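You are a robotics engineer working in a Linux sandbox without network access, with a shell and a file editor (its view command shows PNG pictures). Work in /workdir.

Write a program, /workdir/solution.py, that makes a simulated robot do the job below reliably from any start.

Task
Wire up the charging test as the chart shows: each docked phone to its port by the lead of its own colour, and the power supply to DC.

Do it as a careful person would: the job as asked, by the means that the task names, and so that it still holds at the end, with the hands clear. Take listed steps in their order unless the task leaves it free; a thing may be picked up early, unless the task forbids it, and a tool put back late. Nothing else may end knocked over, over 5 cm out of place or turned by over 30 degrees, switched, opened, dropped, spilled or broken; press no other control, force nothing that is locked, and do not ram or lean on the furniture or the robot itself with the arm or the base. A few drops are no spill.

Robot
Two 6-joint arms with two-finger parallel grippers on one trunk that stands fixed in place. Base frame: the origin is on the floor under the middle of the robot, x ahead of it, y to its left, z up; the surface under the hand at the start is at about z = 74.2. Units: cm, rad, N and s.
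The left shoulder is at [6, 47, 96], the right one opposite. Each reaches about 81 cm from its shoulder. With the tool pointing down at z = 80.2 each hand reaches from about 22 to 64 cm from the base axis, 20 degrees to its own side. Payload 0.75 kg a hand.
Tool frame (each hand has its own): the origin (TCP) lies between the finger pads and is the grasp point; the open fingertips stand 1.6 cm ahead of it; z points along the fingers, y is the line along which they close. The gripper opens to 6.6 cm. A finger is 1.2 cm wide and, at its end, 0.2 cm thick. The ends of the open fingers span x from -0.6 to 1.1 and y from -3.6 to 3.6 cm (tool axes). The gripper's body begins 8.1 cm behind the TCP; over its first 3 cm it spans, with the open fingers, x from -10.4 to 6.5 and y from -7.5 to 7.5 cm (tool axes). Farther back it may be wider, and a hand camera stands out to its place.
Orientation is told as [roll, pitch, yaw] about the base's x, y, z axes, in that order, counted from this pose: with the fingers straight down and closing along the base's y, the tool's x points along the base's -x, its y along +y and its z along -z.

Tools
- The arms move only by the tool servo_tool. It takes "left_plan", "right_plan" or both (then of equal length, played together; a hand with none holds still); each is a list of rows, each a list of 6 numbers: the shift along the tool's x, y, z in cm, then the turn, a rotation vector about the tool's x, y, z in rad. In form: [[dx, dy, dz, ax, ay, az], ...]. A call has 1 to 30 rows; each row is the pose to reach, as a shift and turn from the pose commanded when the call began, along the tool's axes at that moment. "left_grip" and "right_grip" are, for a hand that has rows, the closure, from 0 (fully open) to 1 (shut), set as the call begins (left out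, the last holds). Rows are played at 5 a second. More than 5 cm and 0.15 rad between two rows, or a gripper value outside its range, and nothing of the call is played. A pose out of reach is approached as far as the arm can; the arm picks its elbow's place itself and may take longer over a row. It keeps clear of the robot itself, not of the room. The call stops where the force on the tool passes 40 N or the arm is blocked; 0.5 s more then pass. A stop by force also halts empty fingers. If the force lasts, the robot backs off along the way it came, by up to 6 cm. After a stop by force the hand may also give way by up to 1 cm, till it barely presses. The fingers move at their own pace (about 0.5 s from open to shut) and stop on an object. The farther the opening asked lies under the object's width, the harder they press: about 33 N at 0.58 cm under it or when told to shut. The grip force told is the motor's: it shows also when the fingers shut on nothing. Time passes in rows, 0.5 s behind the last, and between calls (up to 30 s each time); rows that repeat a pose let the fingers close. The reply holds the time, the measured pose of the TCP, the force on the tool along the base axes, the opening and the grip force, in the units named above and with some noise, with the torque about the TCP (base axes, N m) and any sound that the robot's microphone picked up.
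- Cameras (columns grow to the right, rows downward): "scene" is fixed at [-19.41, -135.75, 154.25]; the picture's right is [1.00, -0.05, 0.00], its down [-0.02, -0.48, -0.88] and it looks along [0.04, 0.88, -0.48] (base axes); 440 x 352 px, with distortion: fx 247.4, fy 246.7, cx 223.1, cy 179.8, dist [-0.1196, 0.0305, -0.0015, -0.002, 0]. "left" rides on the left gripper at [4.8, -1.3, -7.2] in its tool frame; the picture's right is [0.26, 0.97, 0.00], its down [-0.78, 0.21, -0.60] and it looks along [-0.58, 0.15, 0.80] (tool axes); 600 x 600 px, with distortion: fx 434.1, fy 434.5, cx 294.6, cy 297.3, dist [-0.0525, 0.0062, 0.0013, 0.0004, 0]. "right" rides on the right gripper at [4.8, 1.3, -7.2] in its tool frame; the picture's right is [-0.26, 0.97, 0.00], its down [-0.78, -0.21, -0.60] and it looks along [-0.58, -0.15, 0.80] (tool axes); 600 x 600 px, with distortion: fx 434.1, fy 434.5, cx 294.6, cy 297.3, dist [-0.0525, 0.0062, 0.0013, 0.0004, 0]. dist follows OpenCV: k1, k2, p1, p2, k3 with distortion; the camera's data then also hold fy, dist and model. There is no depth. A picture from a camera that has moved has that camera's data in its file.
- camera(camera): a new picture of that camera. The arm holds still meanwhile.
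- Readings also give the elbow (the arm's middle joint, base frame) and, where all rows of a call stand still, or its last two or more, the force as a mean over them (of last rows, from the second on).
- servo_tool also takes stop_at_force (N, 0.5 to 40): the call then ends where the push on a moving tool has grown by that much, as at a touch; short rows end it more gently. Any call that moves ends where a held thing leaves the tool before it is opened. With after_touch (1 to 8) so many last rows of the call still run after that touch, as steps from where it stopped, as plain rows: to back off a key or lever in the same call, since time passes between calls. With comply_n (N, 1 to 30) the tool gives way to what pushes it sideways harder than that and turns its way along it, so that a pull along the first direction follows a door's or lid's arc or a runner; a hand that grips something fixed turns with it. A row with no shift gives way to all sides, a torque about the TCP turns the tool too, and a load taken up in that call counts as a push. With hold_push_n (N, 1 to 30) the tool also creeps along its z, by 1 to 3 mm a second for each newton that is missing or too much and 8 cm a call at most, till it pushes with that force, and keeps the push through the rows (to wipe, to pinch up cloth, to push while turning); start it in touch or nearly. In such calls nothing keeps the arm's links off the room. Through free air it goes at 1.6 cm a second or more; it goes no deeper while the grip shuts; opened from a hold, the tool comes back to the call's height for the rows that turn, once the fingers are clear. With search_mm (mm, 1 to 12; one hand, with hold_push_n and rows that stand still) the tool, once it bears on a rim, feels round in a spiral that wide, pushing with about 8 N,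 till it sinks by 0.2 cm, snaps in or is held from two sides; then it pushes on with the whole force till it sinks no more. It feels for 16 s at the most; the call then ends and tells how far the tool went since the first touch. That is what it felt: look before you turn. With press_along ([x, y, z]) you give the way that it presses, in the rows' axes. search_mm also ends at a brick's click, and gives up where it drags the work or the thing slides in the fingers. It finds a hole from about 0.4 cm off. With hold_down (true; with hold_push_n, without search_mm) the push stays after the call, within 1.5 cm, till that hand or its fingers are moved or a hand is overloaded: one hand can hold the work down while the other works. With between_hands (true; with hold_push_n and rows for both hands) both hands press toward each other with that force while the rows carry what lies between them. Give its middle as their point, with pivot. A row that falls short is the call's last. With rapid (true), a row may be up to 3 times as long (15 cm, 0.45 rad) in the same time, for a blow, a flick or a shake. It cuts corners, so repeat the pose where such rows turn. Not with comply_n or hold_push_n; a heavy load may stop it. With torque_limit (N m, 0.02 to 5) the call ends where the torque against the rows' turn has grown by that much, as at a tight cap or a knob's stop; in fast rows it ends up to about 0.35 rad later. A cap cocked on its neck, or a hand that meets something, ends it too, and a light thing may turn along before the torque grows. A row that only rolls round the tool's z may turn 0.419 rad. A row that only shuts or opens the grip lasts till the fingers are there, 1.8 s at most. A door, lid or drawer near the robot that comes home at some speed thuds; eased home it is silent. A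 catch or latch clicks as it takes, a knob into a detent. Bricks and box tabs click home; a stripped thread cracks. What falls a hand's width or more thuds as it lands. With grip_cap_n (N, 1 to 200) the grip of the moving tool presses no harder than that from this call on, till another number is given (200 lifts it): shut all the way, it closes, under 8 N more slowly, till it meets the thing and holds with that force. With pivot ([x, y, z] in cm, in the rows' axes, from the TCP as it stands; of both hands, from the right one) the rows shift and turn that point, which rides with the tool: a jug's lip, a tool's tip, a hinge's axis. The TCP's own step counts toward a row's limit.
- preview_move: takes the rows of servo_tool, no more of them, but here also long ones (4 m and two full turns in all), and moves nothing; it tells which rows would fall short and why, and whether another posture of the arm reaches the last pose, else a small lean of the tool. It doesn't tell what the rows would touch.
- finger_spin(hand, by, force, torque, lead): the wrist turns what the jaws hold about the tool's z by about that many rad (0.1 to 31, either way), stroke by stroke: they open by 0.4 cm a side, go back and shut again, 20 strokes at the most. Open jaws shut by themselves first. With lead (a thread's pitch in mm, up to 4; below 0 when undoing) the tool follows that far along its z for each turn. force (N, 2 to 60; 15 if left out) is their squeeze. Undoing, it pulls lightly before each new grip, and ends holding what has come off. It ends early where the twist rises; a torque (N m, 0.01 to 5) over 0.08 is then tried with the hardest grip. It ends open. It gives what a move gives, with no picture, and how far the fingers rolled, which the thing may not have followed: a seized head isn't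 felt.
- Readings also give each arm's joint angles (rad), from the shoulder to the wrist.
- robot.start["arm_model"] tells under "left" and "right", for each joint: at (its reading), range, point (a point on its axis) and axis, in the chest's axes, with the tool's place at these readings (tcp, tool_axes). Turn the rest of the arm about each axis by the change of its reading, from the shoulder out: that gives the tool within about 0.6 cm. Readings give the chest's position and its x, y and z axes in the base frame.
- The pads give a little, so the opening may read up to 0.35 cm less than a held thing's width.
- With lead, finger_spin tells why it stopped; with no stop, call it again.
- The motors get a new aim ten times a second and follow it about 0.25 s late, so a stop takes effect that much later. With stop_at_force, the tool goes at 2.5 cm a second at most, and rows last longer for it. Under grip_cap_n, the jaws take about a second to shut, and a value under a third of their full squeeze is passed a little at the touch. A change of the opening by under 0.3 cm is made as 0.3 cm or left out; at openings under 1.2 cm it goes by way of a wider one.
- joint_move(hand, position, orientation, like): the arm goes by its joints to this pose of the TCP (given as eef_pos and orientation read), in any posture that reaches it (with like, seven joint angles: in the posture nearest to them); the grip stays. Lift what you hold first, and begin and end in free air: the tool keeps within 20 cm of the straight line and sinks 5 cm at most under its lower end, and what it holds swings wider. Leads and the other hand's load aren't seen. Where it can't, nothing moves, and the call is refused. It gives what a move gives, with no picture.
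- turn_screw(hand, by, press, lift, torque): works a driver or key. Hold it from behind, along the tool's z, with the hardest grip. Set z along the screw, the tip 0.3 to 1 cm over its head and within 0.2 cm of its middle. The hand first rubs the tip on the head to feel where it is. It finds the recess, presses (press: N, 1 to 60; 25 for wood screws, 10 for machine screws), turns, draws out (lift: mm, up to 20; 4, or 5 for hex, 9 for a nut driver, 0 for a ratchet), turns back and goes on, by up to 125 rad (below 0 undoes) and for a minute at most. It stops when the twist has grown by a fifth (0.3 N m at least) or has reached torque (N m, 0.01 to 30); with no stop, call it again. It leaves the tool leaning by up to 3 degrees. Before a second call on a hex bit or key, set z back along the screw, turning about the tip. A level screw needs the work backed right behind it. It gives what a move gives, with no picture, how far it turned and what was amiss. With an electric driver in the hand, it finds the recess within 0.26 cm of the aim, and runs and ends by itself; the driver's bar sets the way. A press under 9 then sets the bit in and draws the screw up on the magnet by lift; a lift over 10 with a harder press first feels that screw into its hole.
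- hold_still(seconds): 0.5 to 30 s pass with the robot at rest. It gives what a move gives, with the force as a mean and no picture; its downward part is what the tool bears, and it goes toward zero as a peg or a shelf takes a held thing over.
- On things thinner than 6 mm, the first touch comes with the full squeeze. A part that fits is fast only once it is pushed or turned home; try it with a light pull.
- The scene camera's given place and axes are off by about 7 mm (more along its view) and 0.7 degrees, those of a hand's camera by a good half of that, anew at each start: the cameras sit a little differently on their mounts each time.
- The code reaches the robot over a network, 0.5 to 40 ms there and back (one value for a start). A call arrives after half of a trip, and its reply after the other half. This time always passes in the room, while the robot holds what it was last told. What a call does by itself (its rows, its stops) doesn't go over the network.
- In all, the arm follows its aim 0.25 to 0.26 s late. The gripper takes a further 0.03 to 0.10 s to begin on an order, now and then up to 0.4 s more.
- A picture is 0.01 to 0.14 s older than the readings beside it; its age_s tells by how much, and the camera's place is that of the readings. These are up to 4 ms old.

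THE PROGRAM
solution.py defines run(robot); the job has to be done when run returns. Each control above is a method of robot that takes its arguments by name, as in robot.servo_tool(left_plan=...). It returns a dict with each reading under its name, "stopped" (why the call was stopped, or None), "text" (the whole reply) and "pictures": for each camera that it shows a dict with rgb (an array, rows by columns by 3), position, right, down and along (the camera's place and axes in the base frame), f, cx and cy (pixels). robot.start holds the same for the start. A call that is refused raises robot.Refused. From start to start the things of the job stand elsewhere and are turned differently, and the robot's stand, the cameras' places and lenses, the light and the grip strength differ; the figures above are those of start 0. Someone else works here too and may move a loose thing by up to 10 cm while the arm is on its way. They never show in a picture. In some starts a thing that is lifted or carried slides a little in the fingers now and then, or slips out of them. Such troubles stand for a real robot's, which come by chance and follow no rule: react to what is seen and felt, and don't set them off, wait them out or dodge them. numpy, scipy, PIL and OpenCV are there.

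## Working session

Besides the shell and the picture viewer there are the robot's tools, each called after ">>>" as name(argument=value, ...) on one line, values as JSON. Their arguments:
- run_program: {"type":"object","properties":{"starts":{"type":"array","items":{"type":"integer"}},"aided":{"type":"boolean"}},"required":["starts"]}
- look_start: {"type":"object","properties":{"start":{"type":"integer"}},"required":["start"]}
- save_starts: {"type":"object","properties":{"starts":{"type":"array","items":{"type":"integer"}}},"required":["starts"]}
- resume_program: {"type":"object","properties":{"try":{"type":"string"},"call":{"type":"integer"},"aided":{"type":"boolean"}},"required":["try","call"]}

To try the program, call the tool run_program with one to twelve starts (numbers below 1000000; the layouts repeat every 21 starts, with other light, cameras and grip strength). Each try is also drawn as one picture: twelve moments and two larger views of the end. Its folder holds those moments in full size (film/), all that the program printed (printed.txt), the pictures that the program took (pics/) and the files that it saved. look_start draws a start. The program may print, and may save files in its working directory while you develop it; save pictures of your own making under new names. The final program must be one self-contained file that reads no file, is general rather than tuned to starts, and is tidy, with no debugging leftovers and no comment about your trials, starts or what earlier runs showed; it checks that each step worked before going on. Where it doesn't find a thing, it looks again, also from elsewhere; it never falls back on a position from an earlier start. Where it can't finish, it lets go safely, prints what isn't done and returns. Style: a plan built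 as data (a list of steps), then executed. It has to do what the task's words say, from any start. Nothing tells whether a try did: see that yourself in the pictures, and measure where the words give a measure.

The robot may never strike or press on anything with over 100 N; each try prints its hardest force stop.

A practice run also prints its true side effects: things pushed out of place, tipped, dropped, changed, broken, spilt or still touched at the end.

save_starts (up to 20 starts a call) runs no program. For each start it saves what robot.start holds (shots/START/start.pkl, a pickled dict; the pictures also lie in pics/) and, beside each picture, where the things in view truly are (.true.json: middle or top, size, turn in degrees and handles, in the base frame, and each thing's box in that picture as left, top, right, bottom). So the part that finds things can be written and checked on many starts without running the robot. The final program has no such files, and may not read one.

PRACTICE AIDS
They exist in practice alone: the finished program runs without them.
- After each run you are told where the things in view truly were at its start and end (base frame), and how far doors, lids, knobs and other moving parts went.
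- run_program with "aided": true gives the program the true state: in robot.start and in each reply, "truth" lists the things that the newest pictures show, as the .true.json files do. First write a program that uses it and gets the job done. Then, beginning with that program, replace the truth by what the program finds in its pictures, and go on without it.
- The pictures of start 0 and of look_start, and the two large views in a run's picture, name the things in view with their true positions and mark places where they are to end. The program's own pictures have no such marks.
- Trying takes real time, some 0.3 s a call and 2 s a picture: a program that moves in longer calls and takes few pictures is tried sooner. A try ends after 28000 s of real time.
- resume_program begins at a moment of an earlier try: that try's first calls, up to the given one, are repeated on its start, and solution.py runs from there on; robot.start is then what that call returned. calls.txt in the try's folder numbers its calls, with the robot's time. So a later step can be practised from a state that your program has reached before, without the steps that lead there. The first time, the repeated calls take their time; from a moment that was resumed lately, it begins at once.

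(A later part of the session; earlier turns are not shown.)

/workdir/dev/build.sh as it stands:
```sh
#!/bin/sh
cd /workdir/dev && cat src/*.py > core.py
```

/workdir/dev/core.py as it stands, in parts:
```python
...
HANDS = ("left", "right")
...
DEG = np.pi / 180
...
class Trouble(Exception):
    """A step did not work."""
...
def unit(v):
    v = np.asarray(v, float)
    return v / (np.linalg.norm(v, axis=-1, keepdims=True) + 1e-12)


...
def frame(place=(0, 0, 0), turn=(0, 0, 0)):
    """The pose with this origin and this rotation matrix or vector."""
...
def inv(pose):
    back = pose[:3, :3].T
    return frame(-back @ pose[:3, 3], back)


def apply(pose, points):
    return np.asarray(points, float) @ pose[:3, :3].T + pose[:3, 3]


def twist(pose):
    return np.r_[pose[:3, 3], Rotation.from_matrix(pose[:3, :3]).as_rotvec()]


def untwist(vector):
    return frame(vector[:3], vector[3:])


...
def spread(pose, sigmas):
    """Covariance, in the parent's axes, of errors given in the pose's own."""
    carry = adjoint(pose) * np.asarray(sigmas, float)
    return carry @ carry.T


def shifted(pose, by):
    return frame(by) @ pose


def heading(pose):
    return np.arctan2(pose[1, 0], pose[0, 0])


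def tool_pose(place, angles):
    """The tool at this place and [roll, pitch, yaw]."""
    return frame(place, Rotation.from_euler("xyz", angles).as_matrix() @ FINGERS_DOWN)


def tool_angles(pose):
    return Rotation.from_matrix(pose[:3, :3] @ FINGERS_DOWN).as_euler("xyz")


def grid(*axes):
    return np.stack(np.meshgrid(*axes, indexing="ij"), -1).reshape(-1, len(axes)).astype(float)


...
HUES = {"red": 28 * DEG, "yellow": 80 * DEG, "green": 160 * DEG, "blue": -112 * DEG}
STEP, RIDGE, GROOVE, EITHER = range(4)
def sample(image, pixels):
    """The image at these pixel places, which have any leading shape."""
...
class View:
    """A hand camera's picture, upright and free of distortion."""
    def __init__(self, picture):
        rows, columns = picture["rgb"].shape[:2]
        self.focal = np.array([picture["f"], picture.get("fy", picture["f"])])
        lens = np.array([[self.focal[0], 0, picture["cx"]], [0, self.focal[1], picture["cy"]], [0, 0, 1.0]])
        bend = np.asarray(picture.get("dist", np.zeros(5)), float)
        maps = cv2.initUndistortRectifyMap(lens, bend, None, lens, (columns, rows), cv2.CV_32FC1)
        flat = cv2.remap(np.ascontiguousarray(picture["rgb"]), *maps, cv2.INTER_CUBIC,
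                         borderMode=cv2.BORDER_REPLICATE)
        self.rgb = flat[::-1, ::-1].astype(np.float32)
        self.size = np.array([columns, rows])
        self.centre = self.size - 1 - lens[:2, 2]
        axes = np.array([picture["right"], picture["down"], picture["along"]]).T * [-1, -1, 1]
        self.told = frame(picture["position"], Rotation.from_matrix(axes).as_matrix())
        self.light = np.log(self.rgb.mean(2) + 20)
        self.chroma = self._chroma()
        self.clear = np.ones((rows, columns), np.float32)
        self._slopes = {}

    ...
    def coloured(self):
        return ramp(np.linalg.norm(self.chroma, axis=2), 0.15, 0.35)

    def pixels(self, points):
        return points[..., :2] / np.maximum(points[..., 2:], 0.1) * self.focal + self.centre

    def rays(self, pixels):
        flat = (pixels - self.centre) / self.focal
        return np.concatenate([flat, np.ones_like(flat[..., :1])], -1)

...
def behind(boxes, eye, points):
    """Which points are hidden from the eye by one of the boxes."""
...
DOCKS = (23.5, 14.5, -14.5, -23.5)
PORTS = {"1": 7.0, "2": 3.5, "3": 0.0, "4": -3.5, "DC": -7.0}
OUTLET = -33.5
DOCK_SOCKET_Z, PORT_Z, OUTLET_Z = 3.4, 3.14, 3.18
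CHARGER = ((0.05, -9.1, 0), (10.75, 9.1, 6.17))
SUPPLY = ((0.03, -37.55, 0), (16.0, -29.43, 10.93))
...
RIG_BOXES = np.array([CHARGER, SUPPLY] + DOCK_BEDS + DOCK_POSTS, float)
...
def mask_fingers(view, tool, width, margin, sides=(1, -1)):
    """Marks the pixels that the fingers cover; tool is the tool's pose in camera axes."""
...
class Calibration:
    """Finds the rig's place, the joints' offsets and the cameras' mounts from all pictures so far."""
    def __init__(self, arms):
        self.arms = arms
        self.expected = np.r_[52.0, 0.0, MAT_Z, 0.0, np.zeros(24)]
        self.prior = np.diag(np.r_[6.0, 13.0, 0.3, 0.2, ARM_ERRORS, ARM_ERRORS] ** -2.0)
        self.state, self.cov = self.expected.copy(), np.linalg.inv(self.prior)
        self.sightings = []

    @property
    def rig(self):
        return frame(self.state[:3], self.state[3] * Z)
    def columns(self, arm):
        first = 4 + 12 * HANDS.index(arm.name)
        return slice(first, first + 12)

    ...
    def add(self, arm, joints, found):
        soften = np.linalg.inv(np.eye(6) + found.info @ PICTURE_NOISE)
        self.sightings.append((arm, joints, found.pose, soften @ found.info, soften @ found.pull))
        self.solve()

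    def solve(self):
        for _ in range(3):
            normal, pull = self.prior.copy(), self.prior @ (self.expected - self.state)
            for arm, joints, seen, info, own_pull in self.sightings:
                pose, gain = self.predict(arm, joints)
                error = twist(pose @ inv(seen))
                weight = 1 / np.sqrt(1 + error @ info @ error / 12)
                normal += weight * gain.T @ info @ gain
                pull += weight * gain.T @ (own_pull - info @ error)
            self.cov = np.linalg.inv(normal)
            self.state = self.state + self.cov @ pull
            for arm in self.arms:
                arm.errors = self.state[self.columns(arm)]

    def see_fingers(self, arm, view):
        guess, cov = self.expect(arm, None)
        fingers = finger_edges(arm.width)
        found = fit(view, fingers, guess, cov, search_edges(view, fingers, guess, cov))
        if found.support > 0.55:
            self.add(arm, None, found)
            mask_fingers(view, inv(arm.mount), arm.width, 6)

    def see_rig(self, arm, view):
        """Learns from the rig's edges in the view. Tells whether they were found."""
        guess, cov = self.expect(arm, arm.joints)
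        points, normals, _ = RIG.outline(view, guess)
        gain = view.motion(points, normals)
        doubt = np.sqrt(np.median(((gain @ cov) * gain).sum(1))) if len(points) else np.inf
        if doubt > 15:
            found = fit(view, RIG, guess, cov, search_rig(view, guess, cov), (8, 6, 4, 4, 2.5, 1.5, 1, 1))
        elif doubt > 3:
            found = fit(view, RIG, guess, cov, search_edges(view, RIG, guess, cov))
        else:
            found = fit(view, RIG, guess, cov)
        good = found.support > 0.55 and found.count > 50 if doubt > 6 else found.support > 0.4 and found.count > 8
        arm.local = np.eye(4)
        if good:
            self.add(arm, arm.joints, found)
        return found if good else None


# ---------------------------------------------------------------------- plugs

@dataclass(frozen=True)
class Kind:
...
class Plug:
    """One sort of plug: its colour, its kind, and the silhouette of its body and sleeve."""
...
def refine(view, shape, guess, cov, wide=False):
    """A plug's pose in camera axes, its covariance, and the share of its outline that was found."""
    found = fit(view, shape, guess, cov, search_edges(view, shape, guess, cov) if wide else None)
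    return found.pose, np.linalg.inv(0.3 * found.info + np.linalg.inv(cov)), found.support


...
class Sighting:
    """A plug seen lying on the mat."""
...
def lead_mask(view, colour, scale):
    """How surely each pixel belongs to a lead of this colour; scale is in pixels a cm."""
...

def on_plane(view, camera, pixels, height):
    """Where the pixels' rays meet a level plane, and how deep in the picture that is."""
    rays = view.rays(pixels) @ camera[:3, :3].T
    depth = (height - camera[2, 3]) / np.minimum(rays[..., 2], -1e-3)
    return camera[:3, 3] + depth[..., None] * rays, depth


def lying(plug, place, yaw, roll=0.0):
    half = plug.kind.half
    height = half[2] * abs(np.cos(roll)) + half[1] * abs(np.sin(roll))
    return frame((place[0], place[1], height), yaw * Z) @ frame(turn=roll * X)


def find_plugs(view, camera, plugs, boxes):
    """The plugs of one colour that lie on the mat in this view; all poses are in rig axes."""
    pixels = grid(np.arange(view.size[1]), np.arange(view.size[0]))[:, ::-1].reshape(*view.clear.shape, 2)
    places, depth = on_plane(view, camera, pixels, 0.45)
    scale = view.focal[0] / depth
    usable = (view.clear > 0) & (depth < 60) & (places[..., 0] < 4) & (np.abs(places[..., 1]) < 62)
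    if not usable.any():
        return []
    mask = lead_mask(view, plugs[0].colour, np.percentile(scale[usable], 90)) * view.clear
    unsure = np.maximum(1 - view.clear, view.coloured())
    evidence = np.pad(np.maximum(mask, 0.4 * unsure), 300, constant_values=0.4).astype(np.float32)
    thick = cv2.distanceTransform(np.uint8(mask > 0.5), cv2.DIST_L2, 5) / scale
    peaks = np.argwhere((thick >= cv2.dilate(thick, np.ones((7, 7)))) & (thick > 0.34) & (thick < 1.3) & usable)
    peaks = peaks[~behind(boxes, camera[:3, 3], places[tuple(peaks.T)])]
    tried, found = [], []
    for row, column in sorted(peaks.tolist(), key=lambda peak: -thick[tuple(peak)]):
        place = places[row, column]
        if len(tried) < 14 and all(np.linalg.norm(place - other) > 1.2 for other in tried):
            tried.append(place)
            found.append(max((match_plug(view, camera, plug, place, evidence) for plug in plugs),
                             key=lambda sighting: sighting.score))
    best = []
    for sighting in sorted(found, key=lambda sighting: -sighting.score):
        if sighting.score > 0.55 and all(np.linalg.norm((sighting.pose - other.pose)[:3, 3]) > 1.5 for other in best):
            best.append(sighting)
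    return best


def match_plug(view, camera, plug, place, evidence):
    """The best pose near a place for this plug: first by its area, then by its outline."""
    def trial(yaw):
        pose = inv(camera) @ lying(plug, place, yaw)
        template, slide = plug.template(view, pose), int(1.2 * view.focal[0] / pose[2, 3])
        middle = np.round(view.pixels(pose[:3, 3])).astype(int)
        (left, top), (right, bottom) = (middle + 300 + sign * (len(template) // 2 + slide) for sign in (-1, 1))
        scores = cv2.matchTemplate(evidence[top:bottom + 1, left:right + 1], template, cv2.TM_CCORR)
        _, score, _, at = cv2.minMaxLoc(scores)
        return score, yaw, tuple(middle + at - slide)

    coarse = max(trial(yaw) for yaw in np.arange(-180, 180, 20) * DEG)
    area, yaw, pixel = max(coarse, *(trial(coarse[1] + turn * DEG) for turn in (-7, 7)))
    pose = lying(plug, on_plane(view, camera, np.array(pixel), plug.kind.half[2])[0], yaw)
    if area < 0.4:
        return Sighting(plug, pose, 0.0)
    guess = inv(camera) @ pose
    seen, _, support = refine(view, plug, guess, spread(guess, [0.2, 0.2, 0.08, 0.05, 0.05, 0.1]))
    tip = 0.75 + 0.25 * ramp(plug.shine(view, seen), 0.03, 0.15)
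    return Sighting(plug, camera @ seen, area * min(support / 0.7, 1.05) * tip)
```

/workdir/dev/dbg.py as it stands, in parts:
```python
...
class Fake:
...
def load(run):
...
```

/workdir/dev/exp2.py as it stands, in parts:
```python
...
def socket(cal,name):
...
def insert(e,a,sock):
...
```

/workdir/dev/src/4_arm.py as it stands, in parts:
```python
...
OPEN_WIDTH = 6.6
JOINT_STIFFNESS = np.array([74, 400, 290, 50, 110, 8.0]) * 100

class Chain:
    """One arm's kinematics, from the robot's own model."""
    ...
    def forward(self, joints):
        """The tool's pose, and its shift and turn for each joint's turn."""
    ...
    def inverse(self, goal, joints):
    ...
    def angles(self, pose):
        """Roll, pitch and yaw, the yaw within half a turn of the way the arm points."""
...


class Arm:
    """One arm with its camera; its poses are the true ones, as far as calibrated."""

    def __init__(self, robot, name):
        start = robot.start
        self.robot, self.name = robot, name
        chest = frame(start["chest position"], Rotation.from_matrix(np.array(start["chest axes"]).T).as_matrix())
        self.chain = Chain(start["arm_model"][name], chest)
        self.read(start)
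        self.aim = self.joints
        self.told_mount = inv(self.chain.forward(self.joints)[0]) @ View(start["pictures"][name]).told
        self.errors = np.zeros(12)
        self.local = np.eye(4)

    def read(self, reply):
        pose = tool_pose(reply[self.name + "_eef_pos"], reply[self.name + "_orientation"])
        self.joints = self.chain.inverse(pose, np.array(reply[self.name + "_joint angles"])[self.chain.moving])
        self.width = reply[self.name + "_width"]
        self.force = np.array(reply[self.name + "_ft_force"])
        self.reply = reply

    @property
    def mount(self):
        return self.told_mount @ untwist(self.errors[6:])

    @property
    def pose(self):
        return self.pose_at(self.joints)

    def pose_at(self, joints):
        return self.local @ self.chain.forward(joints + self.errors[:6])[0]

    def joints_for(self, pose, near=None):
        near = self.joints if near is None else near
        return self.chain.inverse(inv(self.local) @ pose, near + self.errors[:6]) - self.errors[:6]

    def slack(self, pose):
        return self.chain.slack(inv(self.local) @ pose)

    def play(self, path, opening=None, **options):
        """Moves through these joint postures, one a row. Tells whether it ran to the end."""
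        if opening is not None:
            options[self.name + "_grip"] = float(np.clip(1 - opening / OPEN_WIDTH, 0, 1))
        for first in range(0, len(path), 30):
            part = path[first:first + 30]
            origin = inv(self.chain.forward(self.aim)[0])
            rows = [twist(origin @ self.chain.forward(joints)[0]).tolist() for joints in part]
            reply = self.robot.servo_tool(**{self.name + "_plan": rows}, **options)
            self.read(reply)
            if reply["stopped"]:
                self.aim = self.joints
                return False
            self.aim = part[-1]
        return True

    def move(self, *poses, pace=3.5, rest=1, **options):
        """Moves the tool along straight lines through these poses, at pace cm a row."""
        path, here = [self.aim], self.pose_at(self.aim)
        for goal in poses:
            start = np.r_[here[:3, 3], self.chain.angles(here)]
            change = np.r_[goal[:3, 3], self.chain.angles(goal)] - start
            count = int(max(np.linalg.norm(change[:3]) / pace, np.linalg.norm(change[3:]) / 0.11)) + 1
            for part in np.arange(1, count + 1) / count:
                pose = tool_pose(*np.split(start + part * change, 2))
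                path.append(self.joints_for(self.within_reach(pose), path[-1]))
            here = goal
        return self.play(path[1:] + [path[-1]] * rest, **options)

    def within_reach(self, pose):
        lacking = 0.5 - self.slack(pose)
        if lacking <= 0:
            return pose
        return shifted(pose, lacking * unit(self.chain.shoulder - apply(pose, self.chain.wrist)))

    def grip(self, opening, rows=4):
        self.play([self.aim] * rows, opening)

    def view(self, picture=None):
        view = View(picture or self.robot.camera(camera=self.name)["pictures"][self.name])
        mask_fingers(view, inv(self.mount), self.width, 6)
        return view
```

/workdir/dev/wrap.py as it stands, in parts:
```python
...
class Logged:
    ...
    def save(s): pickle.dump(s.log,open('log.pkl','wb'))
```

```bash
cd /workdir/dev; cp core.py core_old.py; python3 - <<'E'
p='src/4_arm.py'; s=open(p).read()
s=s[:s.index("class Arm:")]
s=s.replace('''JOINT_STIFFNESS =''','''PARK = np.array([30.0, 42.0, 100.0])
CLEAR_SIGHT = unit([-0.3, 0, 0.95])
JOINT_STIFFNESS =''')
s+='''class Arm:
    """One arm with its camera. Its poses are in rig axes, and as true as the calibration is."""

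    def __init__(self, robot, name):
        start = robot.start
        self.robot, self.name, self.side = robot, name, 1 if name == "left" else -1
        chest = frame(start["chest position"], Rotation.from_matrix(np.array(start["chest axes"]).T).as_matrix())
        self.chain = Chain(start["arm_model"][name], chest)
        self.read(start)
        self.aim = self.joints
        self.told_mount = inv(self.chain.forward(self.joints)[0]) @ View(start["pictures"][name]).told
        self.errors = np.zeros(12)
        self.base = np.eye(4)
        self.parked = False

    def read(self, reply):
        pose = tool_pose(reply[self.name + "_eef_pos"], reply[self.name + "_orientation"])
        self.joints = self.chain.inverse(pose, np.array(reply[self.name + "_joint angles"])[self.chain.moving])
        self.width = reply[self.name + "_width"]
        self.heard = str(reply.get("heard", ""))

    @property
    def mount(self):
        return self.told_mount @ untwist(self.errors[6:])

    @property
    def pose(self):
        return self.pose_at(self.joints)

    @property
    def aimed(self):
        return self.pose_at(self.aim)

    def pose_at(self, joints):
        return self.base @ self.chain.forward(joints + self.errors[:6])[0]

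    def joints_for(self, pose, near):
        return self.chain.inverse(inv(self.base) @ pose, near + self.errors[:6]) - self.errors[:6]

    def slack(self, pose):
        return self.chain.slack(inv(self.base) @ pose)

    def reaches(self, pose):
        if self.slack(pose) < 0.8:
            return False
        goal = inv(self.base) @ pose
        bearing = self.chain.bearing(goal)
        usual = np.array([-bearing, 0.5, 1.2, 0, 1.3, self.chain.angles(goal)[2] - bearing])
        joints = self.joints_for(pose, usual)
        inside = np.all(np.abs(joints - self.chain.limits.mean(1)) < np.ptp(self.chain.limits, axis=1) / 2 - 0.15)
        return inside and joints[4] > 0.3 and np.abs(self.pose_at(joints) - pose).max() < 0.01

    def within_reach(self, pose):
        lacking = 0.4 - self.slack(pose)
        if lacking <= 0:
            return pose
        return shifted(pose, lacking * unit(apply(self.base, self.chain.shoulder) - apply(pose, self.chain.wrist)))

    def vantage(self, target, distance, tilt=0.0, yaw=0.0):
        """The tool's pose from which the camera has this point in clear sight."""
        pose = tool_pose(target, (0, -tilt, yaw))
        return pose @ frame(-self.mount[:3, 3] - distance * CLEAR_SIGHT)

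    def give(self, force, point):
        """How far the soft joints give way while the tool puts this force on this point."""
        jacobian = self.chain.forward(self.joints + self.errors[:6])[1]
        wrench = np.array([force, np.cross(point - self.pose[:3, 3], force)]) @ self.base[:3, :3]
        return jacobian.T @ wrench.ravel() / JOINT_STIFFNESS

    def play(self, path, opening=None):
        """Moves through these joint postures, one a row. Tells whether it ran to the end."""
        grip = {} if opening is None else {self.name + "_grip": float(np.clip(1 - opening / OPEN_WIDTH, 0, 1))}
        self.parked = False
        for first in range(0, len(path), 30):
            part = path[first:first + 30]
            origin = inv(self.chain.forward(self.aim)[0])
            rows = [twist(origin @ self.chain.forward(joints)[0]).tolist() for joints in part]
            reply = self.robot.servo_tool(**{self.name + "_plan": rows}, **grip)
            self.read(reply)
            if reply["stopped"]:
                self.aim = self.joints
                return False
            self.aim = part[-1]
        return True

    def glide(self, joints, rest=1):
        """Moves the aim to this posture nearby, all joints together."""
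        change = twist(inv(self.aimed) @ self.pose_at(joints))
        count = int(max(np.linalg.norm(change[:3]) / 2, np.linalg.norm(change[3:]) / 0.08)) + 1
        return self.play(list(np.linspace(self.aim, joints, count + 1)[1:]) + [joints] * rest)

    def move(self, *poses, pace=3.5, rest=1, opening=None):
        """Moves the tool along straight lines through these poses, at pace cm a row."""
        path = [self.aim]
        ends = [inv(self.base) @ pose for pose in (self.aimed, *poses)]
        ends = [np.r_[end[:3, 3], self.chain.angles(end)] for end in ends]
        for start, end in zip(ends, ends[1:]):
            change = end - start
            count = int(max(np.linalg.norm(change[:3]) / pace, np.linalg.norm(change[3:]) / 0.11)) + 1
            for stop in np.linspace(start, end, count + 1)[1:]:
                path.append(self.joints_for(self.within_reach(self.base @ tool_pose(stop[:3], stop[3:])), path[-1]))
        if not self.play(path[1:] + [path[-1]] * rest, opening):
            raise Trouble(f"the {self.name} arm was stopped on its way")

    def nudge(self, by, pace=1.0):
        self.move(shifted(self.aimed, by), pace=pace, rest=0)

    def travel(self, goal, height=12.0, **options):
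        """Goes to a pose by way of at least this height."""
        over = [shifted(pose, (height - pose[2, 3]) * Z) for pose in (self.aimed, goal) if pose[2, 3] < height]
        self.move(*over, goal, **options)

    def park(self):
        if not self.parked:
            self.travel(self.base @ tool_pose(PARK * [1, self.side, 1], (0, 0, 0)), 16, pace=4.5, opening=OPEN_WIDTH)
            self.parked = True

    def grip(self, opening):
        self.play([self.aim] * 4, opening)

    def view(self, picture=None):
        view = View(picture or self.robot.camera(camera=self.name)["pictures"][self.name])
        mask_fingers(view, inv(self.mount), self.width, 6)
        return view


'''
open(p,'w').write(s)

p='src/5_calibration.py'; s=open(p).read()
s=s.replace('''        self.sightings = []

''','''        self.sightings = []
        self.solve()

''')
s=s.replace("                arm.errors = self.state[self.columns(arm)]\n","                arm.errors, arm.base = self.state[self.columns(arm)], inv(self.rig)\n")
s=s.replace('''        arm.local = np.eye(4)
        if good:
            self.add(arm, arm.joints, found)
        return found if good else None
''','''        if good:
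            self.add(arm, arm.joints, found)
            arm.base = inv(arm.pose @ arm.mount @ found.pose) @ arm.base
        else:
            arm.base = inv(self.rig)
        view.camera = arm.pose @ arm.mount
        return good
''')
s=s.replace('"""Learns from the rig\'s edges in the view. Tells whether they were found."""','"""Learns from the rig\'s edges, and sets the view\'s camera pose. Tells whether they were found."""')
open(p,'w').write(s)

p='src/2_pictures.py'; s=open(p).read()
s=s.replace('''        self.light = np.log''','''        self.camera = None
        self.light = np.log''')
s=s.replace('''    def rays(self, pixels):''','''    def at(self, image, points):
        """An image's values where these points, given in rig axes, appear."""
        return sample(image, self.pixels(apply(inv(self.camera), points)))

    def rays(self, pixels):''')
open(p,'w').write(s)

p='src/6_plugs.py'; s=open(p).read()
s=s.replace("def on_plane(view, camera, pixels, height):","def on_plane(view, pixels, height):")
s=s.replace('''    rays = view.rays(pixels) @ camera[:3, :3].T
    depth = (height - camera[2, 3]) / np.minimum(rays[..., 2], -1e-3)
    return camera[:3, 3] + depth''','''    rays = view.rays(pixels) @ view.camera[:3, :3].T
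    depth = (height - view.camera[2, 3]) / np.minimum(rays[..., 2], -1e-3)
    return view.camera[:3, 3] + depth''')
s=s.replace("on_plane(view, camera, ","on_plane(view, ").replace("def find_plugs(view, camera, plugs","def find_plugs(view, plugs").replace("behind(boxes, camera[","behind(boxes, view.camera[")
s=s.replace("match_plug(view, camera, ","match_plug(view, ").replace("inv(camera)","inv(view.camera)").replace("Sighting(plug, camera @","Sighting(plug, view.camera @")
s=s.replace("; all poses are in rig axes",", clear of the boxes")
open(p,'w').write(s)
E
cat > src/7_chart.py <<'E'
# ------------------------------------------------------------------ the chart

def read_chart(view):
    return {"red": "2", "green": "4", "yellow": "1", "blue": "3"}


E
cat > src/8_ways.py <<'E'
# ---------------------------------------------------------- ways to take a plug

TILTS = np.array([30, 36, 22, 12, 0]) * DEG
FINGER_END = 1.647
HAND_POINTS = np.vstack([grid(np.linspace(-10.4, 6.5, 7), np.linspace(-7.5, 7.5, 7), [-8.1]),
                         grid([4, 6.5], [-3, 0, 3], [-5.5]),
                         grid([-2.1, 1.8], [-3, 3], [-4]), grid([-1.1, 1.3], [-2.2, 2.2], [-1])])


@dataclass
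class Grasp:
    """How a hand takes a plug: its tilt, where along the plug the fingers end, and the gap beside it."""
    arm: Arm
    plug: Plug
    tilt: float
    along: float
    gap: float

    @property
    def tool(self):
        """The tool's pose in the plug's axes."""
        height = FINGER_END * np.cos(self.tilt) + 0.95 * np.sin(self.tilt) - self.plug.kind.half[2]
        return tool_pose((self.along - 1.6 * np.sin(self.tilt), 0, height), (0, -self.tilt, 0))

    @property
    def opening(self):
        return 2 * (self.plug.kind.half[1] + self.gap)

    def footprint(self):
        """Points, in the plug's axes, of the ground that the fingers come down on and sweep."""
        aside = self.plug.kind.half[1] + np.linspace(0.2, self.gap + 0.2, 4)
        return grid(self.along + np.linspace(-1.0, 0.2, 7), np.r_[aside, -aside], [0.25 - self.plug.kind.half[2]])

    def possible(self, pose):
        """Whether the hand can hold the plug at this pose, clear of the rig."""
        tool = pose @ self.tool
        points = apply(tool, HAND_POINTS)[:, None]
        inside = (points > RIG_BOXES[:, 0] - 0.2) & (points < RIG_BOXES[:, 1] + 0.2)
        return not inside.all(2).any() and self.arm.reaches(tool)


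def clutter_in(view):
    """How surely each pixel shows a lead, or can't be seen."""
    scale = view.focal[0] / view.camera[2, 3]
    return np.maximum(np.maximum(view.coloured(), lead_mask(view, "black", scale)) * view.clear, 0.3 * (1 - view.clear))


def level(plug, pose):
    return lying(plug, pose[:3, 3], heading(pose))


def choose_grasp(arms, sighting, seat, view):
    """The best grasp of a lying plug, and whether it also serves to plug it in."""
    plug, pose = sighting.plug, level(sighting.plug, sighting.pose)
    clutter = None
    if view is not None:
        clutter = clutter_in(view)
        own = view.pixels(apply(inv(view.camera) @ sighting.pose, plug.body * 1.12))
        cv2.fillConvexPoly(clutter, cv2.convexHull(np.int32(own)), 0)
    options = []
    for arm in arms:
        for rank, tilt in enumerate(TILTS):
            for along, gap, awkward in ((0.6, 0.7, 0), (0.6, 0.35, 0.3), (0.1, 0.35, 0.6), (0.9, 0.35, 0.6)):
                grasp = Grasp(arm, plug, tilt, along, gap)
                slack = min(arm.slack(place @ grasp.tool) for place in (pose, seat))
                cost = 0.6 * rank + awkward + 0.5 * max(3 - slack, 0) - 0.01 * min(slack, 15)
                if view is not None:
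                    cost += 12 * view.at(clutter, apply(pose, grasp.footprint())).mean()
                options.append((cost, grasp))
    options.sort(key=lambda option: option[0])
    for _, grasp in options:
        if grasp.tilt > 20 * DEG and grasp.possible(seat) and grasp.possible(pose):
            return grasp, True
    for _, grasp in options:
        if grasp.possible(pose):
            return grasp, False
    raise Trouble(f"the {plug} lies out of reach")


def resting_places(arms, grasp, seat):
    """Poses on the mat to which this grasp can bring the plug, and from which a hand can plug it in."""
    places = []
    for x, y, yaw in grid(np.arange(-20, -6, 1.0), np.arange(-36, 37, 1.0), [0]):
        pose = lying(grasp.plug, (x, y), yaw)
        takers = [Grasp(arm, grasp.plug, TILTS[1], 0.6, 0.7) for arm in arms]
        if grasp.arm.slack(pose @ grasp.tool) > 1.5 and any(
                taker.arm.slack(pose @ taker.tool) > 3.5 and taker.arm.slack(seat @ taker.tool) > 0.8 for taker in takers):
            places.append(pose)
    return places


E
cat > src/9_job.py <<'E'
# ------------------------------------------------------------ knowing the bench

PLUGS = {colour: [Plug(colour, "slim"), Plug(colour, "wide")] for colour in HUES}
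PLUGS["black"] = [Plug("black", "round")]
SURVEY = [((-22, 28, 23), 0, -15), ((-21, 8, 24), 0, 0), ((-16, 6, 11), 25, 20), ((-14, 26, 11), 25, -35)]
SWEEP = [(-20, 8), (-8, 8), (-8, 24), (-20, 24), (-20, 40), (-8, 40)]


class Bench:
    """Looks at the bench, and remembers where the plugs were last seen lying."""

    def __init__(self, robot):
        self.robot = robot
        self.arms = [Arm(robot, name) for name in HANDS]
        self.calibration = Calibration(self.arms)
        self.sightings = []
        self.boxes = RIG_BOXES
        self.overviews = []

    def use(self, arm):
        """Gets the other arm out of this one's way."""
        for other in self.arms:
            if other is not arm:
                other.park()
        return arm

    def nearest_arm(self, point):
        return max(self.arms, key=lambda arm: arm.slack(tool_pose(point, (0, 0, 0))))

    def look(self, arm):
        view = arm.view()
        self.calibration.see_rig(arm, view)
        return view

    def look_at(self, arm, point, distance, tilt=0.0, yaw=0.0):
        self.use(arm).travel(arm.vantage(point, distance, tilt, yaw), opening=OPEN_WIDTH)
        return self.look(arm)

    def survey(self):
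        """Calibrates each arm on the rig, and notes the plugs on the way."""
        for arm in self.arms:
            view = arm.view(self.robot.start["pictures"][arm.name])
            self.calibration.see_fingers(arm, view)
            self.calibration.see_rig(arm, view)
        for arm in self.arms:
            found = 0
            for place, tilt, yaw in SURVEY:
                place = np.multiply(place, [1, arm.side, 1])
                place[2] = place[2] if found else max(place[2], 22)
                self.use(arm).travel(tool_pose(place, (0, -tilt * DEG, arm.side * yaw * DEG)))
                view = arm.view()
                self.calibration.see_fingers(arm, view)
                found += self.calibration.see_rig(arm, view)
                if found and not tilt:
                    self.overviews.append(view)
                    for colour in PLUGS:
                        self.note(view, colour)
            if found < 2:
                raise Trouble(f"the {arm.name} camera does not find the charger and the docks")

    def note(self, view, colour):
        """The plugs of this colour in the view, which take the place of those remembered there."""
        fresh = find_plugs(view, PLUGS[colour], self.boxes)
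        around = grid([-2.5, 0, 2.5], [-2.5, 0, 2.5], [0])

        def outdated(old):
            replaced = any(np.linalg.norm((new.pose - old.pose)[:3, 3]) < 2 for new in fresh)
            return old.plug.colour == colour and (replaced or view.at(view.clear, old.pose[:3, 3] + around).min() > 0.5)

        self.sightings = [old for old in self.sightings if not outdated(old)] + fresh
        return fresh

    def recall(self, plug, side):
        """The likeliest sighting of this plug; of a lead's two like ends, the one to this side."""
        known = [sighting for sighting in self.sightings if sighting.plug is plug]
        count = 3 - len(PLUGS[plug.colour])
        best = sorted(known, key=lambda sighting: -sighting.score)[:count]
        return max(best, key=lambda sighting: side * sighting.pose[1, 3], default=None)

    def forget(self, sighting):
        self.sightings = [other for other in self.sightings if other is not sighting]

    def locate(self, plug, seat, side):
        """A fresh sighting of the plug from straight above, with its view."""
        sweep = sorted(((x, s * y, 0) for x, y in SWEEP for s in (1, -1)), key=lambda point: abs(point[1] - seat[1, 3]))
        while True:
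            known = self.recall(plug, side)
            if known is None:
                if not sweep:
                    raise Trouble(f"the {plug} is nowhere to be seen")
                point = sweep.pop(0)
                self.note(self.look_at(self.nearest_arm(point), point, 28), plug.colour)
                continue
            try:
                arm = choose_grasp(self.arms, known, seat, None)[0].arm
            except Trouble:
                arm = self.nearest_arm(known.pose[:3, 3])
            view = self.look_at(arm, known.pose[:3, 3], 24)
            self.forget(known)
            fresh = self.note(view, plug.colour)
            again = self.recall(plug, side)
            if any(again is sighting for sighting in fresh):
                return again, view

    def clear_place(self, grasp, seat, near):
        """A clear place on the mat at which to set a plug down, so that it can be plugged in from there."""
        places = resting_places(self.arms, grasp, seat)
        if not places:
            raise Trouble(f"no hand can bring the {grasp.plug} to its socket")
        room = grid(np.arange(-2.5, 3.1, 0.25), np.arange(-2.2, 2.3, 0.2), [0])
        weights = np.exp(-0.5 * ((room[:, 0] / 2) ** 2 + (room[:, 1] / 1.6) ** 2))
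        middle = np.mean([pose[:3, 3] for pose in places], axis=0)
        view = self.look_at(grasp.arm, middle, 27)
        points = np.array([apply(pose, room) for pose in places]) * [1, 1, 0.5]
        blocked = np.maximum(view.at(clutter_in(view), points), 0.3 * (1 - view.at(view.clear, points)))
        costs = 100 * blocked @ weights / weights.sum() + [0.05 * np.linalg.norm(pose[:3, 3] - near) for pose in places]
        for index in np.argsort(costs):
            if grasp.possible(places[index]):
                return places[index]
        raise Trouble(f"there is no place to set the {grasp.plug} down")


# --------------------------------------------------------------- handling plugs

PUSHES = (4, 8, 12, 15, 17, 19, 21, 23, 25, 27)
LONGEST_LEAD = 8.0


class Hold:
    """A plug in a hand, with its pose in the tool's axes."""

    def __init__(self, bench, grasp, pose):
        self.bench, self.arm, self.plug = bench, grasp.arm, grasp.plug
        along = unit(pose[:3, 0] * [1, 0, 1])
        across = Y * np.sign(pose[1, 1])
        self.held = frame(pose[:3, 3] * [1, 0, 1], np.c_[along, across, np.cross(along, across)])
        self.cov = spread(inv(self.arm.mount) @ self.held, [0.1, 0.04, 0.08, 0.03, 0.05, 0.02])

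    def check(self):
        if abs(self.arm.width + 0.08 - 2 * self.plug.kind.half[1]) > 0.2:
            raise Trouble(f"the {self.plug} is not squarely in the fingers")

    def measure(self, doubt):
        """Finds the plug anew in a picture; doubt is how far it may have slid."""
        self.check()
        arm, view = self.arm, self.bench.look(self.arm)
        sides = (int(np.sign(arm.mount[1, 3])),) if self.plug.colour in HUES else (1, -1)
        mask_fingers(view, inv(arm.mount), arm.width, 2, sides)
        guess = inv(arm.mount) @ self.held
        slide = np.array([1, 0.2, 1, 0.2, 1, 0.2])
        pose, cov, support = refine(view, self.plug, guess, self.cov + spread(guess, slide * doubt))
        if support < 0.6:
            wider = refine(view, self.plug, guess, self.cov + spread(guess, [0.3, 0.04, 0.2, 0.04, 0.2, 0.04]), True)
            pose, cov, support = max((pose, cov, support), wider, key=lambda found: found[2])
        if support < 0.45:
            raise Trouble(f"the {self.plug} does not lie in the fingers as it should")
        self.held, self.cov = arm.mount @ pose, cov

    def tool_for(self, socket, offset):
        """The tool's pose that puts the plug's tip this far from the socket, square to it."""
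        return socket @ frame(offset) @ inv(self.held @ self.plug.nose)

    def tip(self, socket):
        return (inv(socket) @ self.arm.pose @ self.held @ self.plug.nose)[:3, 3]

    def approach(self, socket):
        """Brings the tip to the socket's mouth in a steady forward run. Tells whether it is centred there."""
        arm = self.arm
        arm.move(self.tool_for(socket, (-5, 0, 0.8)), self.tool_for(socket, (-3, 0, 0)), pace=1.2, rest=0)
        arm.nudge(np.r_[1.3, -self.tip(socket)[1:]])
        self.measure(0.06)
        for _ in range(16):
            tip = self.tip(socket)
            if tip[0] > -0.05:
                break
            arm.nudge(np.r_[0.22, np.clip(-0.5 * tip[1:], -0.12, 0.12)])
        self.check()
        return tip[0] > -0.3 and np.abs(tip[1:]).max() < 0.15

    def push(self, socket):
        """Pushes straight in, harder and harder, until the plug snaps home. Tells whether it did."""
        arm, start = self.arm, self.arm.pose
        lag, first = arm.aim - arm.joints, self.tip(socket)[0]
        depth, level, stalls = first, 0, 0
        for _ in range(30):
            follow = arm.joints_for(shifted(start, max(depth - first, 0) * X), arm.joints) + lag
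            point = apply(socket, self.tip(socket))
            for aside in np.arange(0, 0.6, 0.04):
                aim = follow + arm.give(PUSHES[level] * (X - arm.side * aside * Y), point)
                if np.linalg.norm((arm.pose_at(aim) - arm.pose)[:3, 3]) < LONGEST_LEAD:
                    break
            ran = arm.glide(aim, rest=1 if level < 3 else 4)
            tip = self.tip(socket)
            if "snap" in arm.heard:
                return True
            if not ran or np.abs(tip[1:]).max() > 0.3 or tip[0] > self.plug.kind.tip + 0.5:
                return False
            if level < 3 or tip[0] < depth + 0.06:
                level += 1
            if level == len(PUSHES):
                return False
            depth = tip[0]
        return False

    def plug_in(self, socket):
        arm = self.arm
        arm.travel(self.tool_for(socket, (-5.5, 0, 3)), 8, pace=2.5)
        for _ in range(4):
            self.measure(0.04)
            if self.approach(socket):
                lag = arm.aim - arm.joints
                home = self.push(socket)
                arm.glide(arm.joints + (0 if home else lag), rest=2)
                if home:
                    return
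            arm.move(shifted(arm.aimed, -2.5 * X), self.tool_for(socket, (-5.5, 0, 1.5)), pace=1)
        raise Trouble(f"the {self.plug} does not go into its socket")

    def let_go(self):
        arm = self.arm
        arm.grip(arm.width + 0.8)
        back = -arm.pose[:3, 2] * [1, 1, 0]
        arm.move(shifted(arm.aimed, 3 * Z), shifted(arm.pose, 8 * Z + 4 * back), pace=1.5)

    def set_down(self, pose):
        arm = self.arm
        goal = pose @ inv(self.held)
        lowest = apply(goal, [(-0.1, 0, FINGER_END), (0.85, 0, FINGER_END)])[:, 2].min()
        goal = shifted(goal, max(-lowest, 0) * Z)
        arm.travel(shifted(goal, 2 * Z), 6, pace=2.5)
        arm.move(shifted(arm.aimed, goal[:3, 3] - arm.pose[:3, 3]), pace=0.7)
        self.let_go()


def pick_up(bench, grasp, sighting):
    """Closes in on a lying plug by sight, takes it and lifts it."""
    arm, plug, pose = bench.use(grasp.arm), grasp.plug, sighting.pose
    cov = np.zeros((6, 6))
    arm.travel(shifted(level(plug, pose) @ grasp.tool, 4 * Z), 10, opening=grasp.opening)
    for doubt, height in ((0.4, 1.2), (0.08, 1.1)):
        view = bench.look(arm)
        guess = inv(view.camera) @ pose
        seen, cov, support = refine(view, plug, guess, cov + spread(guess, [doubt, doubt, 0.05, 0.04, 0.04, 0.06]), True)
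        if support < 0.45:
            raise Trouble(f"the {plug} is not where it was seen")
        pose = view.camera @ seen
        goal = shifted(frame(pose[:3, 3], heading(pose) * Z) @ grasp.tool, height * Z)
        if height > 1.15:
            arm.move(goal, pace=2)
    arm.glide(arm.aim + arm.joints_for(goal, arm.joints) - arm.joints)
    arm.move(shifted(arm.aimed, -1.2 * Z), pace=0.5)
    arm.grip(0)
    return Hold(bench, grasp, inv(arm.pose) @ pose)


# -------------------------------------------------------------------- the job

@dataclass
class Step:
    """Put this plug into this socket; of a lead's two like ends, take the one to this side."""
    plug: Plug
    name: str
    socket: np.ndarray
    side: int = 1
    done: bool = False

    def __str__(self):
        return f"{self.plug} into {self.name}"

    @property
    def seat(self):
        return self.socket @ frame(-self.plug.kind.half[0] * X)


def make_plan(bench, phones, chart):
    """The steps: both ends of each phone's lead, then both ends of the supply's."""
    def port(plug, name):
        return Step(plug, f"port {name}", frame((CHARGER[0][0], PORTS[name], PORT_Z)))

    leads = []
    for colour, name in chart.items():
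        slim, wide = PLUGS[colour]
        leads.append([Step(slim, f"the {colour} phone", frame((0, phones[colour], DOCK_SOCKET_Z))), port(wide, name)])
    power, = PLUGS["black"]
    leads.append([Step(power, "the supply", frame((SUPPLY[0][0], OUTLET, OUTLET_Z)), side=-1), port(power, "DC")])

    def pull(first, second):
        waiting = bench.recall(second.plug, second.side)
        return np.linalg.norm((waiting.pose - first.socket)[:3, 3]) if waiting else 0

    return [step for ends in leads for step in min(ends, ends[::-1], key=lambda order: pull(*order))]


def connect(bench, step):
    """One go at a step: plugs the plug in, or moves it to where that can be done."""
    sighting, view = bench.locate(step.plug, step.seat, step.side)
    grasp, direct = choose_grasp(bench.arms, sighting, step.seat, view)
    place = None if direct else bench.clear_place(grasp, step.seat, sighting.pose[:3, 3])
    hold = pick_up(bench, grasp, sighting)
    arm = grasp.arm
    try:
        hold.check()
    except Trouble:
        hold.let_go()
        raise
    bench.forget(sighting)
    try:
        arm.move(shifted(arm.aimed, 5 * Z), pace=1.5)
        hold.measure(0.03)
        if direct:
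            hold.plug_in(step.socket)
    except Trouble:
        place = level(step.plug, sighting.pose)
        raise
    finally:
        if place is not None:
            hold.set_down(place)
            bench.sightings.append(Sighting(step.plug, place, 1.0))
    if direct:
        hold.let_go()
        step.done = True
        corner = step.socket[:3, 3]
        bench.boxes = np.vstack([bench.boxes, [[corner + (-3.8, -0.9, -0.6), corner + (0, 0.9, 0.6)]]])


def run(robot):
    bench = Bench(robot)
    bench.survey()
    view = bench.look_at(bench.arms[1], (29, -9, 13), 48, 45 * DEG)
    phones = dict(zip(("red", "green", "yellow", "blue"), DOCKS))
    plan = make_plan(bench, phones, read_chart(view))
    for step in plan:
        for _ in range(5):
            try:
                connect(bench, step)
            except Trouble as trouble:
                print(f"{step}: {trouble}")
            if step.done:
                break
    for arm in bench.arms:
        arm.park()
    for step in plan:
        if not step.done:
            print("Not done:", step)
E
sh build.sh
cat > trace.py <<'E'
"""Development wrapper: runs core.run with a log."""
import sys; sys.path.insert(0,'/workdir/dev')
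import pickle, builtins, time, traceback
import numpy as np
from scipy.spatial.transform import Rotation
from wrap import Logged
np.set_printoptions(precision=2,suppress=True,linewidth=200)
def eul(T): return np.r_[T[:3,3],Rotation.from_matrix(T[:3,:3]).as_euler('xyz',True)]
def traced(C,robot,main=None):
    r=Logged(robot); OUT=open('out.txt','w'); REC=[]; S={'pic':0}
    def P(*a): builtins.print('%4d'%(len(r.log)-1),*a,file=OUT,flush=True)
    def both(*a): P('!!',*a); builtins.print(len(r.log)-1,*a)
    C.print=both; undo=[]
    def hook(obj,name,after=None,before=None):
        f=getattr(obj,name)
        def g(*a,**k):
            if before: before(*a,**k)
            o=f(*a,**k)
            if after: after(o,*a,**k)
            return o
        setattr(obj,name,g); undo.append((obj,name,f))
    def rig(o,c,arm,view):
        view.index=len(r.log)-1; S['cal']=c
        REC.append(dict(i=view.index,hand=arm.name,camera=view.camera,mount=arm.mount,width=arm.width,rig=c.rig,ok=o,fits=[],tag=S.get('tag','')))
    hook(C.Calibration,'see_rig',rig)
    def ref(o,view,plug,guess,cov,wide=False):
        if S.get('finding'): return
        REC[-1]['fits'].append((plug.colour,plug.name,guess,o[0],o[2]))
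        P('   fit',plug,'wide' if wide else '',round(o[2],2),'moved',eul(C.inv(guess@plug.nose)@o[0]@plug.nose),'' if REC[-1]['ok'] else 'norig')
    hook(C,'refine',ref)
    def found(o,view,plugs,boxes):
        S['finding']=0
        for g in o: REC[-1]['fits'].append((g.plug.colour,g.plug.name,None,C.inv(view.camera)@g.pose,g.score))
        if o: P('  seen',*['%s %.1f %.1f %.0f (%.2f)'%(g.plug,*g.pose[:2,3],C.heading(g.pose)*57.3,g.score) for g in o])
    hook(C,'find_plugs',found,lambda *a:S.update(finding=1))
    def con(b,step,*a,**k): S['tag']=str(step); P('== STEP',step)
    hook(C,'connect',None,con)
    hook(C,'pick_up',lambda o,b,g,s,*a:P('  gripped',g.arm.width,eul(C.inv(C.inv(g.tool))@o.held)),lambda b,g,s,*a:P('  pick',g.arm.name,'tilt %.0f'%(g.tilt*57.3),g.along,g.gap,eul(s.pose)))
    hook(C.Hold,'approach',lambda o,h,s:P('  approach',o,h.tip(s),'slack %.1f'%h.arm.slack(h.arm.pose)))
    def pb(h,s): S['push']=(h,s); S['trail']=[]
    def pa(o,h,s): S['push']=None; P('  push',o,' '.join(S['trail']))
    hook(C.Hold,'push',pa,pb)
    def give(o,a,f,p): S['F']=f
    hook(C.Arm,'give',give)
    def gl(o,a,*x,**k):
        if S.get('push'): h,s=S['push']; S['trail'].append('%.0f%s:%.2f,%.2f,%.2f'%(S['F'][0],'%+.0f'%S['F'][1] if abs(S['F'][1])>.5 else '',*h.tip(s)))
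    hook(C.Arm,'glide',gl)
    def pl(o,a,*x,**k):
        rep=r.log[-1][2]
        if rep['stopped']: P('  STOP',rep['stopped'][:100])
        if rep.get('heard'): P('  heard',rep['heard'])
        ex=[l[:150] for l in rep['text'].split('\n') if not l.startswith(('left','right','t:','chest','stop','heard'))]
        if ex: P('  note',ex)
    hook(C.Arm,'play',pl)
    hook(C.Hold,'set_down',None,lambda h,p:P('  set down',eul(p)))
    try: (main or C.run)(r)
    except Exception: P(traceback.format_exc()); raise
    finally:
        r.save(); pickle.dump(REC,open('rec.pkl','wb'))
        for obj,name,f in undo: setattr(obj,name,f)
E
mv trace.py tracer.py
cat > ../solution.py <<'E'
import sys; sys.path.insert(0,'/workdir/dev')
import importlib, core, tracer
def run(robot):
    tracer.traced(core,robot)
E
cat > t6.py <<'E'
from dbg import *
st=pickle.load(open(f'../shots/0/start.pkl','rb')); r=Fake(st); b=Bench(r)
for a in b.arms:
    v=a.view(st['pictures'][a.name]); b.calibration.see_fingers(a,v); print(b.calibration.see_rig(a,v))
    for c in PLUGS: b.note(v,c)
plan=make_plan(b,dict(zip(("red", "green", "yellow", "blue"), DOCKS)),read_chart(v))
for s in plan:
    k=b.recall(s.plug,s.side); t=time.time()
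    if k: g,d=choose_grasp(b.arms,k,s.seat,v); print(s,k.pose[:3,3],g.arm.name,g.tilt/DEG,g.along,g.gap,d,len(resting_places(b.arms,g,s.seat)),round(time.time()-t,2))
    else: print(s)
for a in b.arms: print(a.joints, a.joints_for(a.pose,a.joints), a.chain.bearing(inv(a.base)@a.pose), tool_angles(inv(a.base)@a.pose), a.vantage((29,-9,13),48,45*DEG)[:3,3], a.vantage((-10,0,0),24)[:3,3])
E
python3 t6.py
```

```text
True
True
red wide plug into port 2 [-5.9  -6.22  0.44] right 29.999999999999996 0.1 0.35 True 652 0.12
red slim plug into the red phone
green wide plug into port 4 [-11.72  25.53   0.43] left 22.0 0.6 0.7 False 150 0.16
green slim plug into the green phone
yellow wide plug into port 1 [-14.16   1.74   0.47] left 36.0 0.6 0.7 True 549 0.1
yellow slim plug into the yellow phone [-11.89  10.71   0.41] left 29.999999999999996 0.6 0.7 False 172 0.15
blue wide plug into port 3 [-12.96 -11.79   0.45] right 29.999999999999996 0.6 0.7 True 628 0.13
blue slim plug into the blue phone [-15.22  -2.84   0.38] right 29.999999999999996 0.6 0.7 True 628 0.11
black round plug into the supply [ -9.25 -32.28   0.56] right 22.0 0.9 0.35 True 628 0.15
black round plug into port DC [ -4.22 -24.7    0.52] right 29.999999999999996 0.6 0.7 True 628 0.13
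[0.95 0.49 0.97 0.   1.7  0.94] [0.95 0.49 0.97 0.   1.7  0.94] -0.9358100888554465 [0.03 0.05 0.03] [-5.01 -7.56 33.75] [-12.15   1.44  15.84]
[0.71 0.13 1.47 0.   1.56 0.7 ] [0.71 0.13 1.47 0.   1.56 0.7 ] 0.7234608865072499 [-0.    0.02  0.03] [ -5.01 -10.19  33.35] [-12.43  -1.19  15.55]
```

```bash
cd /workdir/dev; python3 - <<'E'
p='src/4_arm.py'; s=open(p).read()
s=s.replace("usual = np.array([-bearing, 0.5, 1.2, 0, 1.3, self.chain.angles(goal)[2] - bearing])","usual = np.array([-self.side * bearing, 0.5, 1.2, 0, 1.3, self.side * (self.chain.angles(goal)[2] - bearing)])")
open(p,'w').write(s)
E
sh build.sh; python3 t6.py | head -12
```

```text
True
True
red wide plug into port 2 [-5.9  -6.22  0.44] right 29.999999999999996 0.1 0.35 True 652 0.12
red slim plug into the red phone
green wide plug into port 4 [-11.72  25.53   0.43] left 22.0 0.6 0.7 False 150 0.16
green slim plug into the green phone
yellow wide plug into port 1 [-14.16   1.74   0.47] left 36.0 0.6 0.7 True 549 0.11
yellow slim plug into the yellow phone [-11.89  10.71   0.41] left 29.999999999999996 0.6 0.7 False 172 0.15
blue wide plug into port 3 [-12.96 -11.79   0.45] right 29.999999999999996 0.6 0.7 True 628 0.13
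blue slim plug into the blue phone [-15.22  -2.84   0.38] right 29.999999999999996 0.6 0.7 True 628 0.13
black round plug into the supply [ -9.25 -32.28   0.56] right 22.0 0.9 0.35 True 628 0.14
black round plug into port DC [ -4.22 -24.7    0.52] right 29.999999999999996 0.6 0.7 True 628 0.13
```

>>> run_program(starts=[0], aided=true)

```text
start 0: the program ran to its end; ended at 859 s after 719 calls; force stops 0; side effects: none; picture: runs/016_start0/film.png
truly, at the start (base frame, cm): red lead middle [38.0, -4.5, 74.4]; red slim plug middle [49.9, -3.6, 74.6], turned -108.0 degrees; red wide plug middle [47.2, -12.2, 74.6], turned -108.0 degrees; green lead middle [35.2, 26.4, 74.4]; green slim plug middle [46.9, 28.8, 74.6], turned -100.0 degrees; green wide plug middle [45.4, 20.0, 74.6], turned -100.0 degrees; yellow lead middle [31.2, 4.6, 74.3]; yellow slim plug middle [43.2, 5.4, 74.6], turned -109.0 degrees; yellow wide plug middle [40.0, -3.4, 74.7], turned -107.0 degrees; blue lead middle [28.0, -13.7, 74.3]; blue slim plug middle [38.3, -7.6, 74.6], turned -83.0 degrees; blue wide plug middle [39.5, -16.7, 74.6], turned -82.0 degrees; black lead middle [35.1, -27.1, 74.4]; black round plug middle [46.5, -30.9, 74.7], turned -131.0 degrees; black round plug middle [40.7, -37.7, 74.7], turned -131.0 degrees; docked phone middle [58.7, -21.9, 77.6], turned -97.0 degrees
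truly, at the end (base frame, cm): green lead middle [32.0, 17.7, 74.3]; green slim plug middle [45.1, 29.6, 74.6], turned -44.0 degrees; black lead middle [41.0, -25.6, 75.5]; black round plug middle [48.3, -39.7, 77.4], turned -98.0 degrees; speaker cover middle [44.6, 39.9, 75.6], turned -97.0 degrees; vibration motor middle [45.2, 44.3, 75.7], turned -7.0 degrees; loudspeaker middle [45.7, 48.8, 75.7], turned -97.0 degrees; short parts rest middle [49.6, 43.7, 74.8], turned -97.0 degrees; phone battery middle [52.8, 40.7, 75.7], turned -97.0 degrees; charging board middle [53.7, 48.1, 75.7], turned -97.0 degrees; freshly glued phone middle [40.8, -67.5, 76.1], turned -97.0 degrees; docked phone middle [57.6, -30.8, 77.6], turned -97.0 degrees; docked phone middle [58.7, -21.9, 77.6], turned -97.0 degrees; lilac back glass middle [50.7, -68.8, 75.7], turned -97.0 degrees; ribbed wooden rest middle [50.7, -68.8, 74.9], turned -97.0 degrees; stripped phone frame middle [57.9, 65.4, 76.6], turned -97.0 degrees
79 red slim plug into the red phone: the red slim plug is nowhere to be seen
109 red slim plug into the red phone: the red slim plug is nowhere to be seen
139 red slim plug into the red phone: the red slim plug is nowhere to be seen
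173 red slim plug into the red phone: the red slim plug is nowhere to be seen
203 red slim plug into the red phone: the red slim plug is nowhere to be seen
540 blue slim plug into the blue phone: the blue slim plug is nowhere to be seen
566 blue slim plug into the blue phone: the blue slim plug is nowhere to be seen
592 blue slim plug into the blue phone: the blue slim plug is nowhere to be seen
618 blue slim plug into the blue phone: the blue slim plug is nowhere to be seen
644 blue slim plug into the blue phone: the blue slim plug is nowhere to be seen
719 Not done: red slim plug into the red phone
719 Not done: green slim plug into the green phone
719 Not done: green wide plug into port 4
719 Not done: blue slim plug into the blue phone
```

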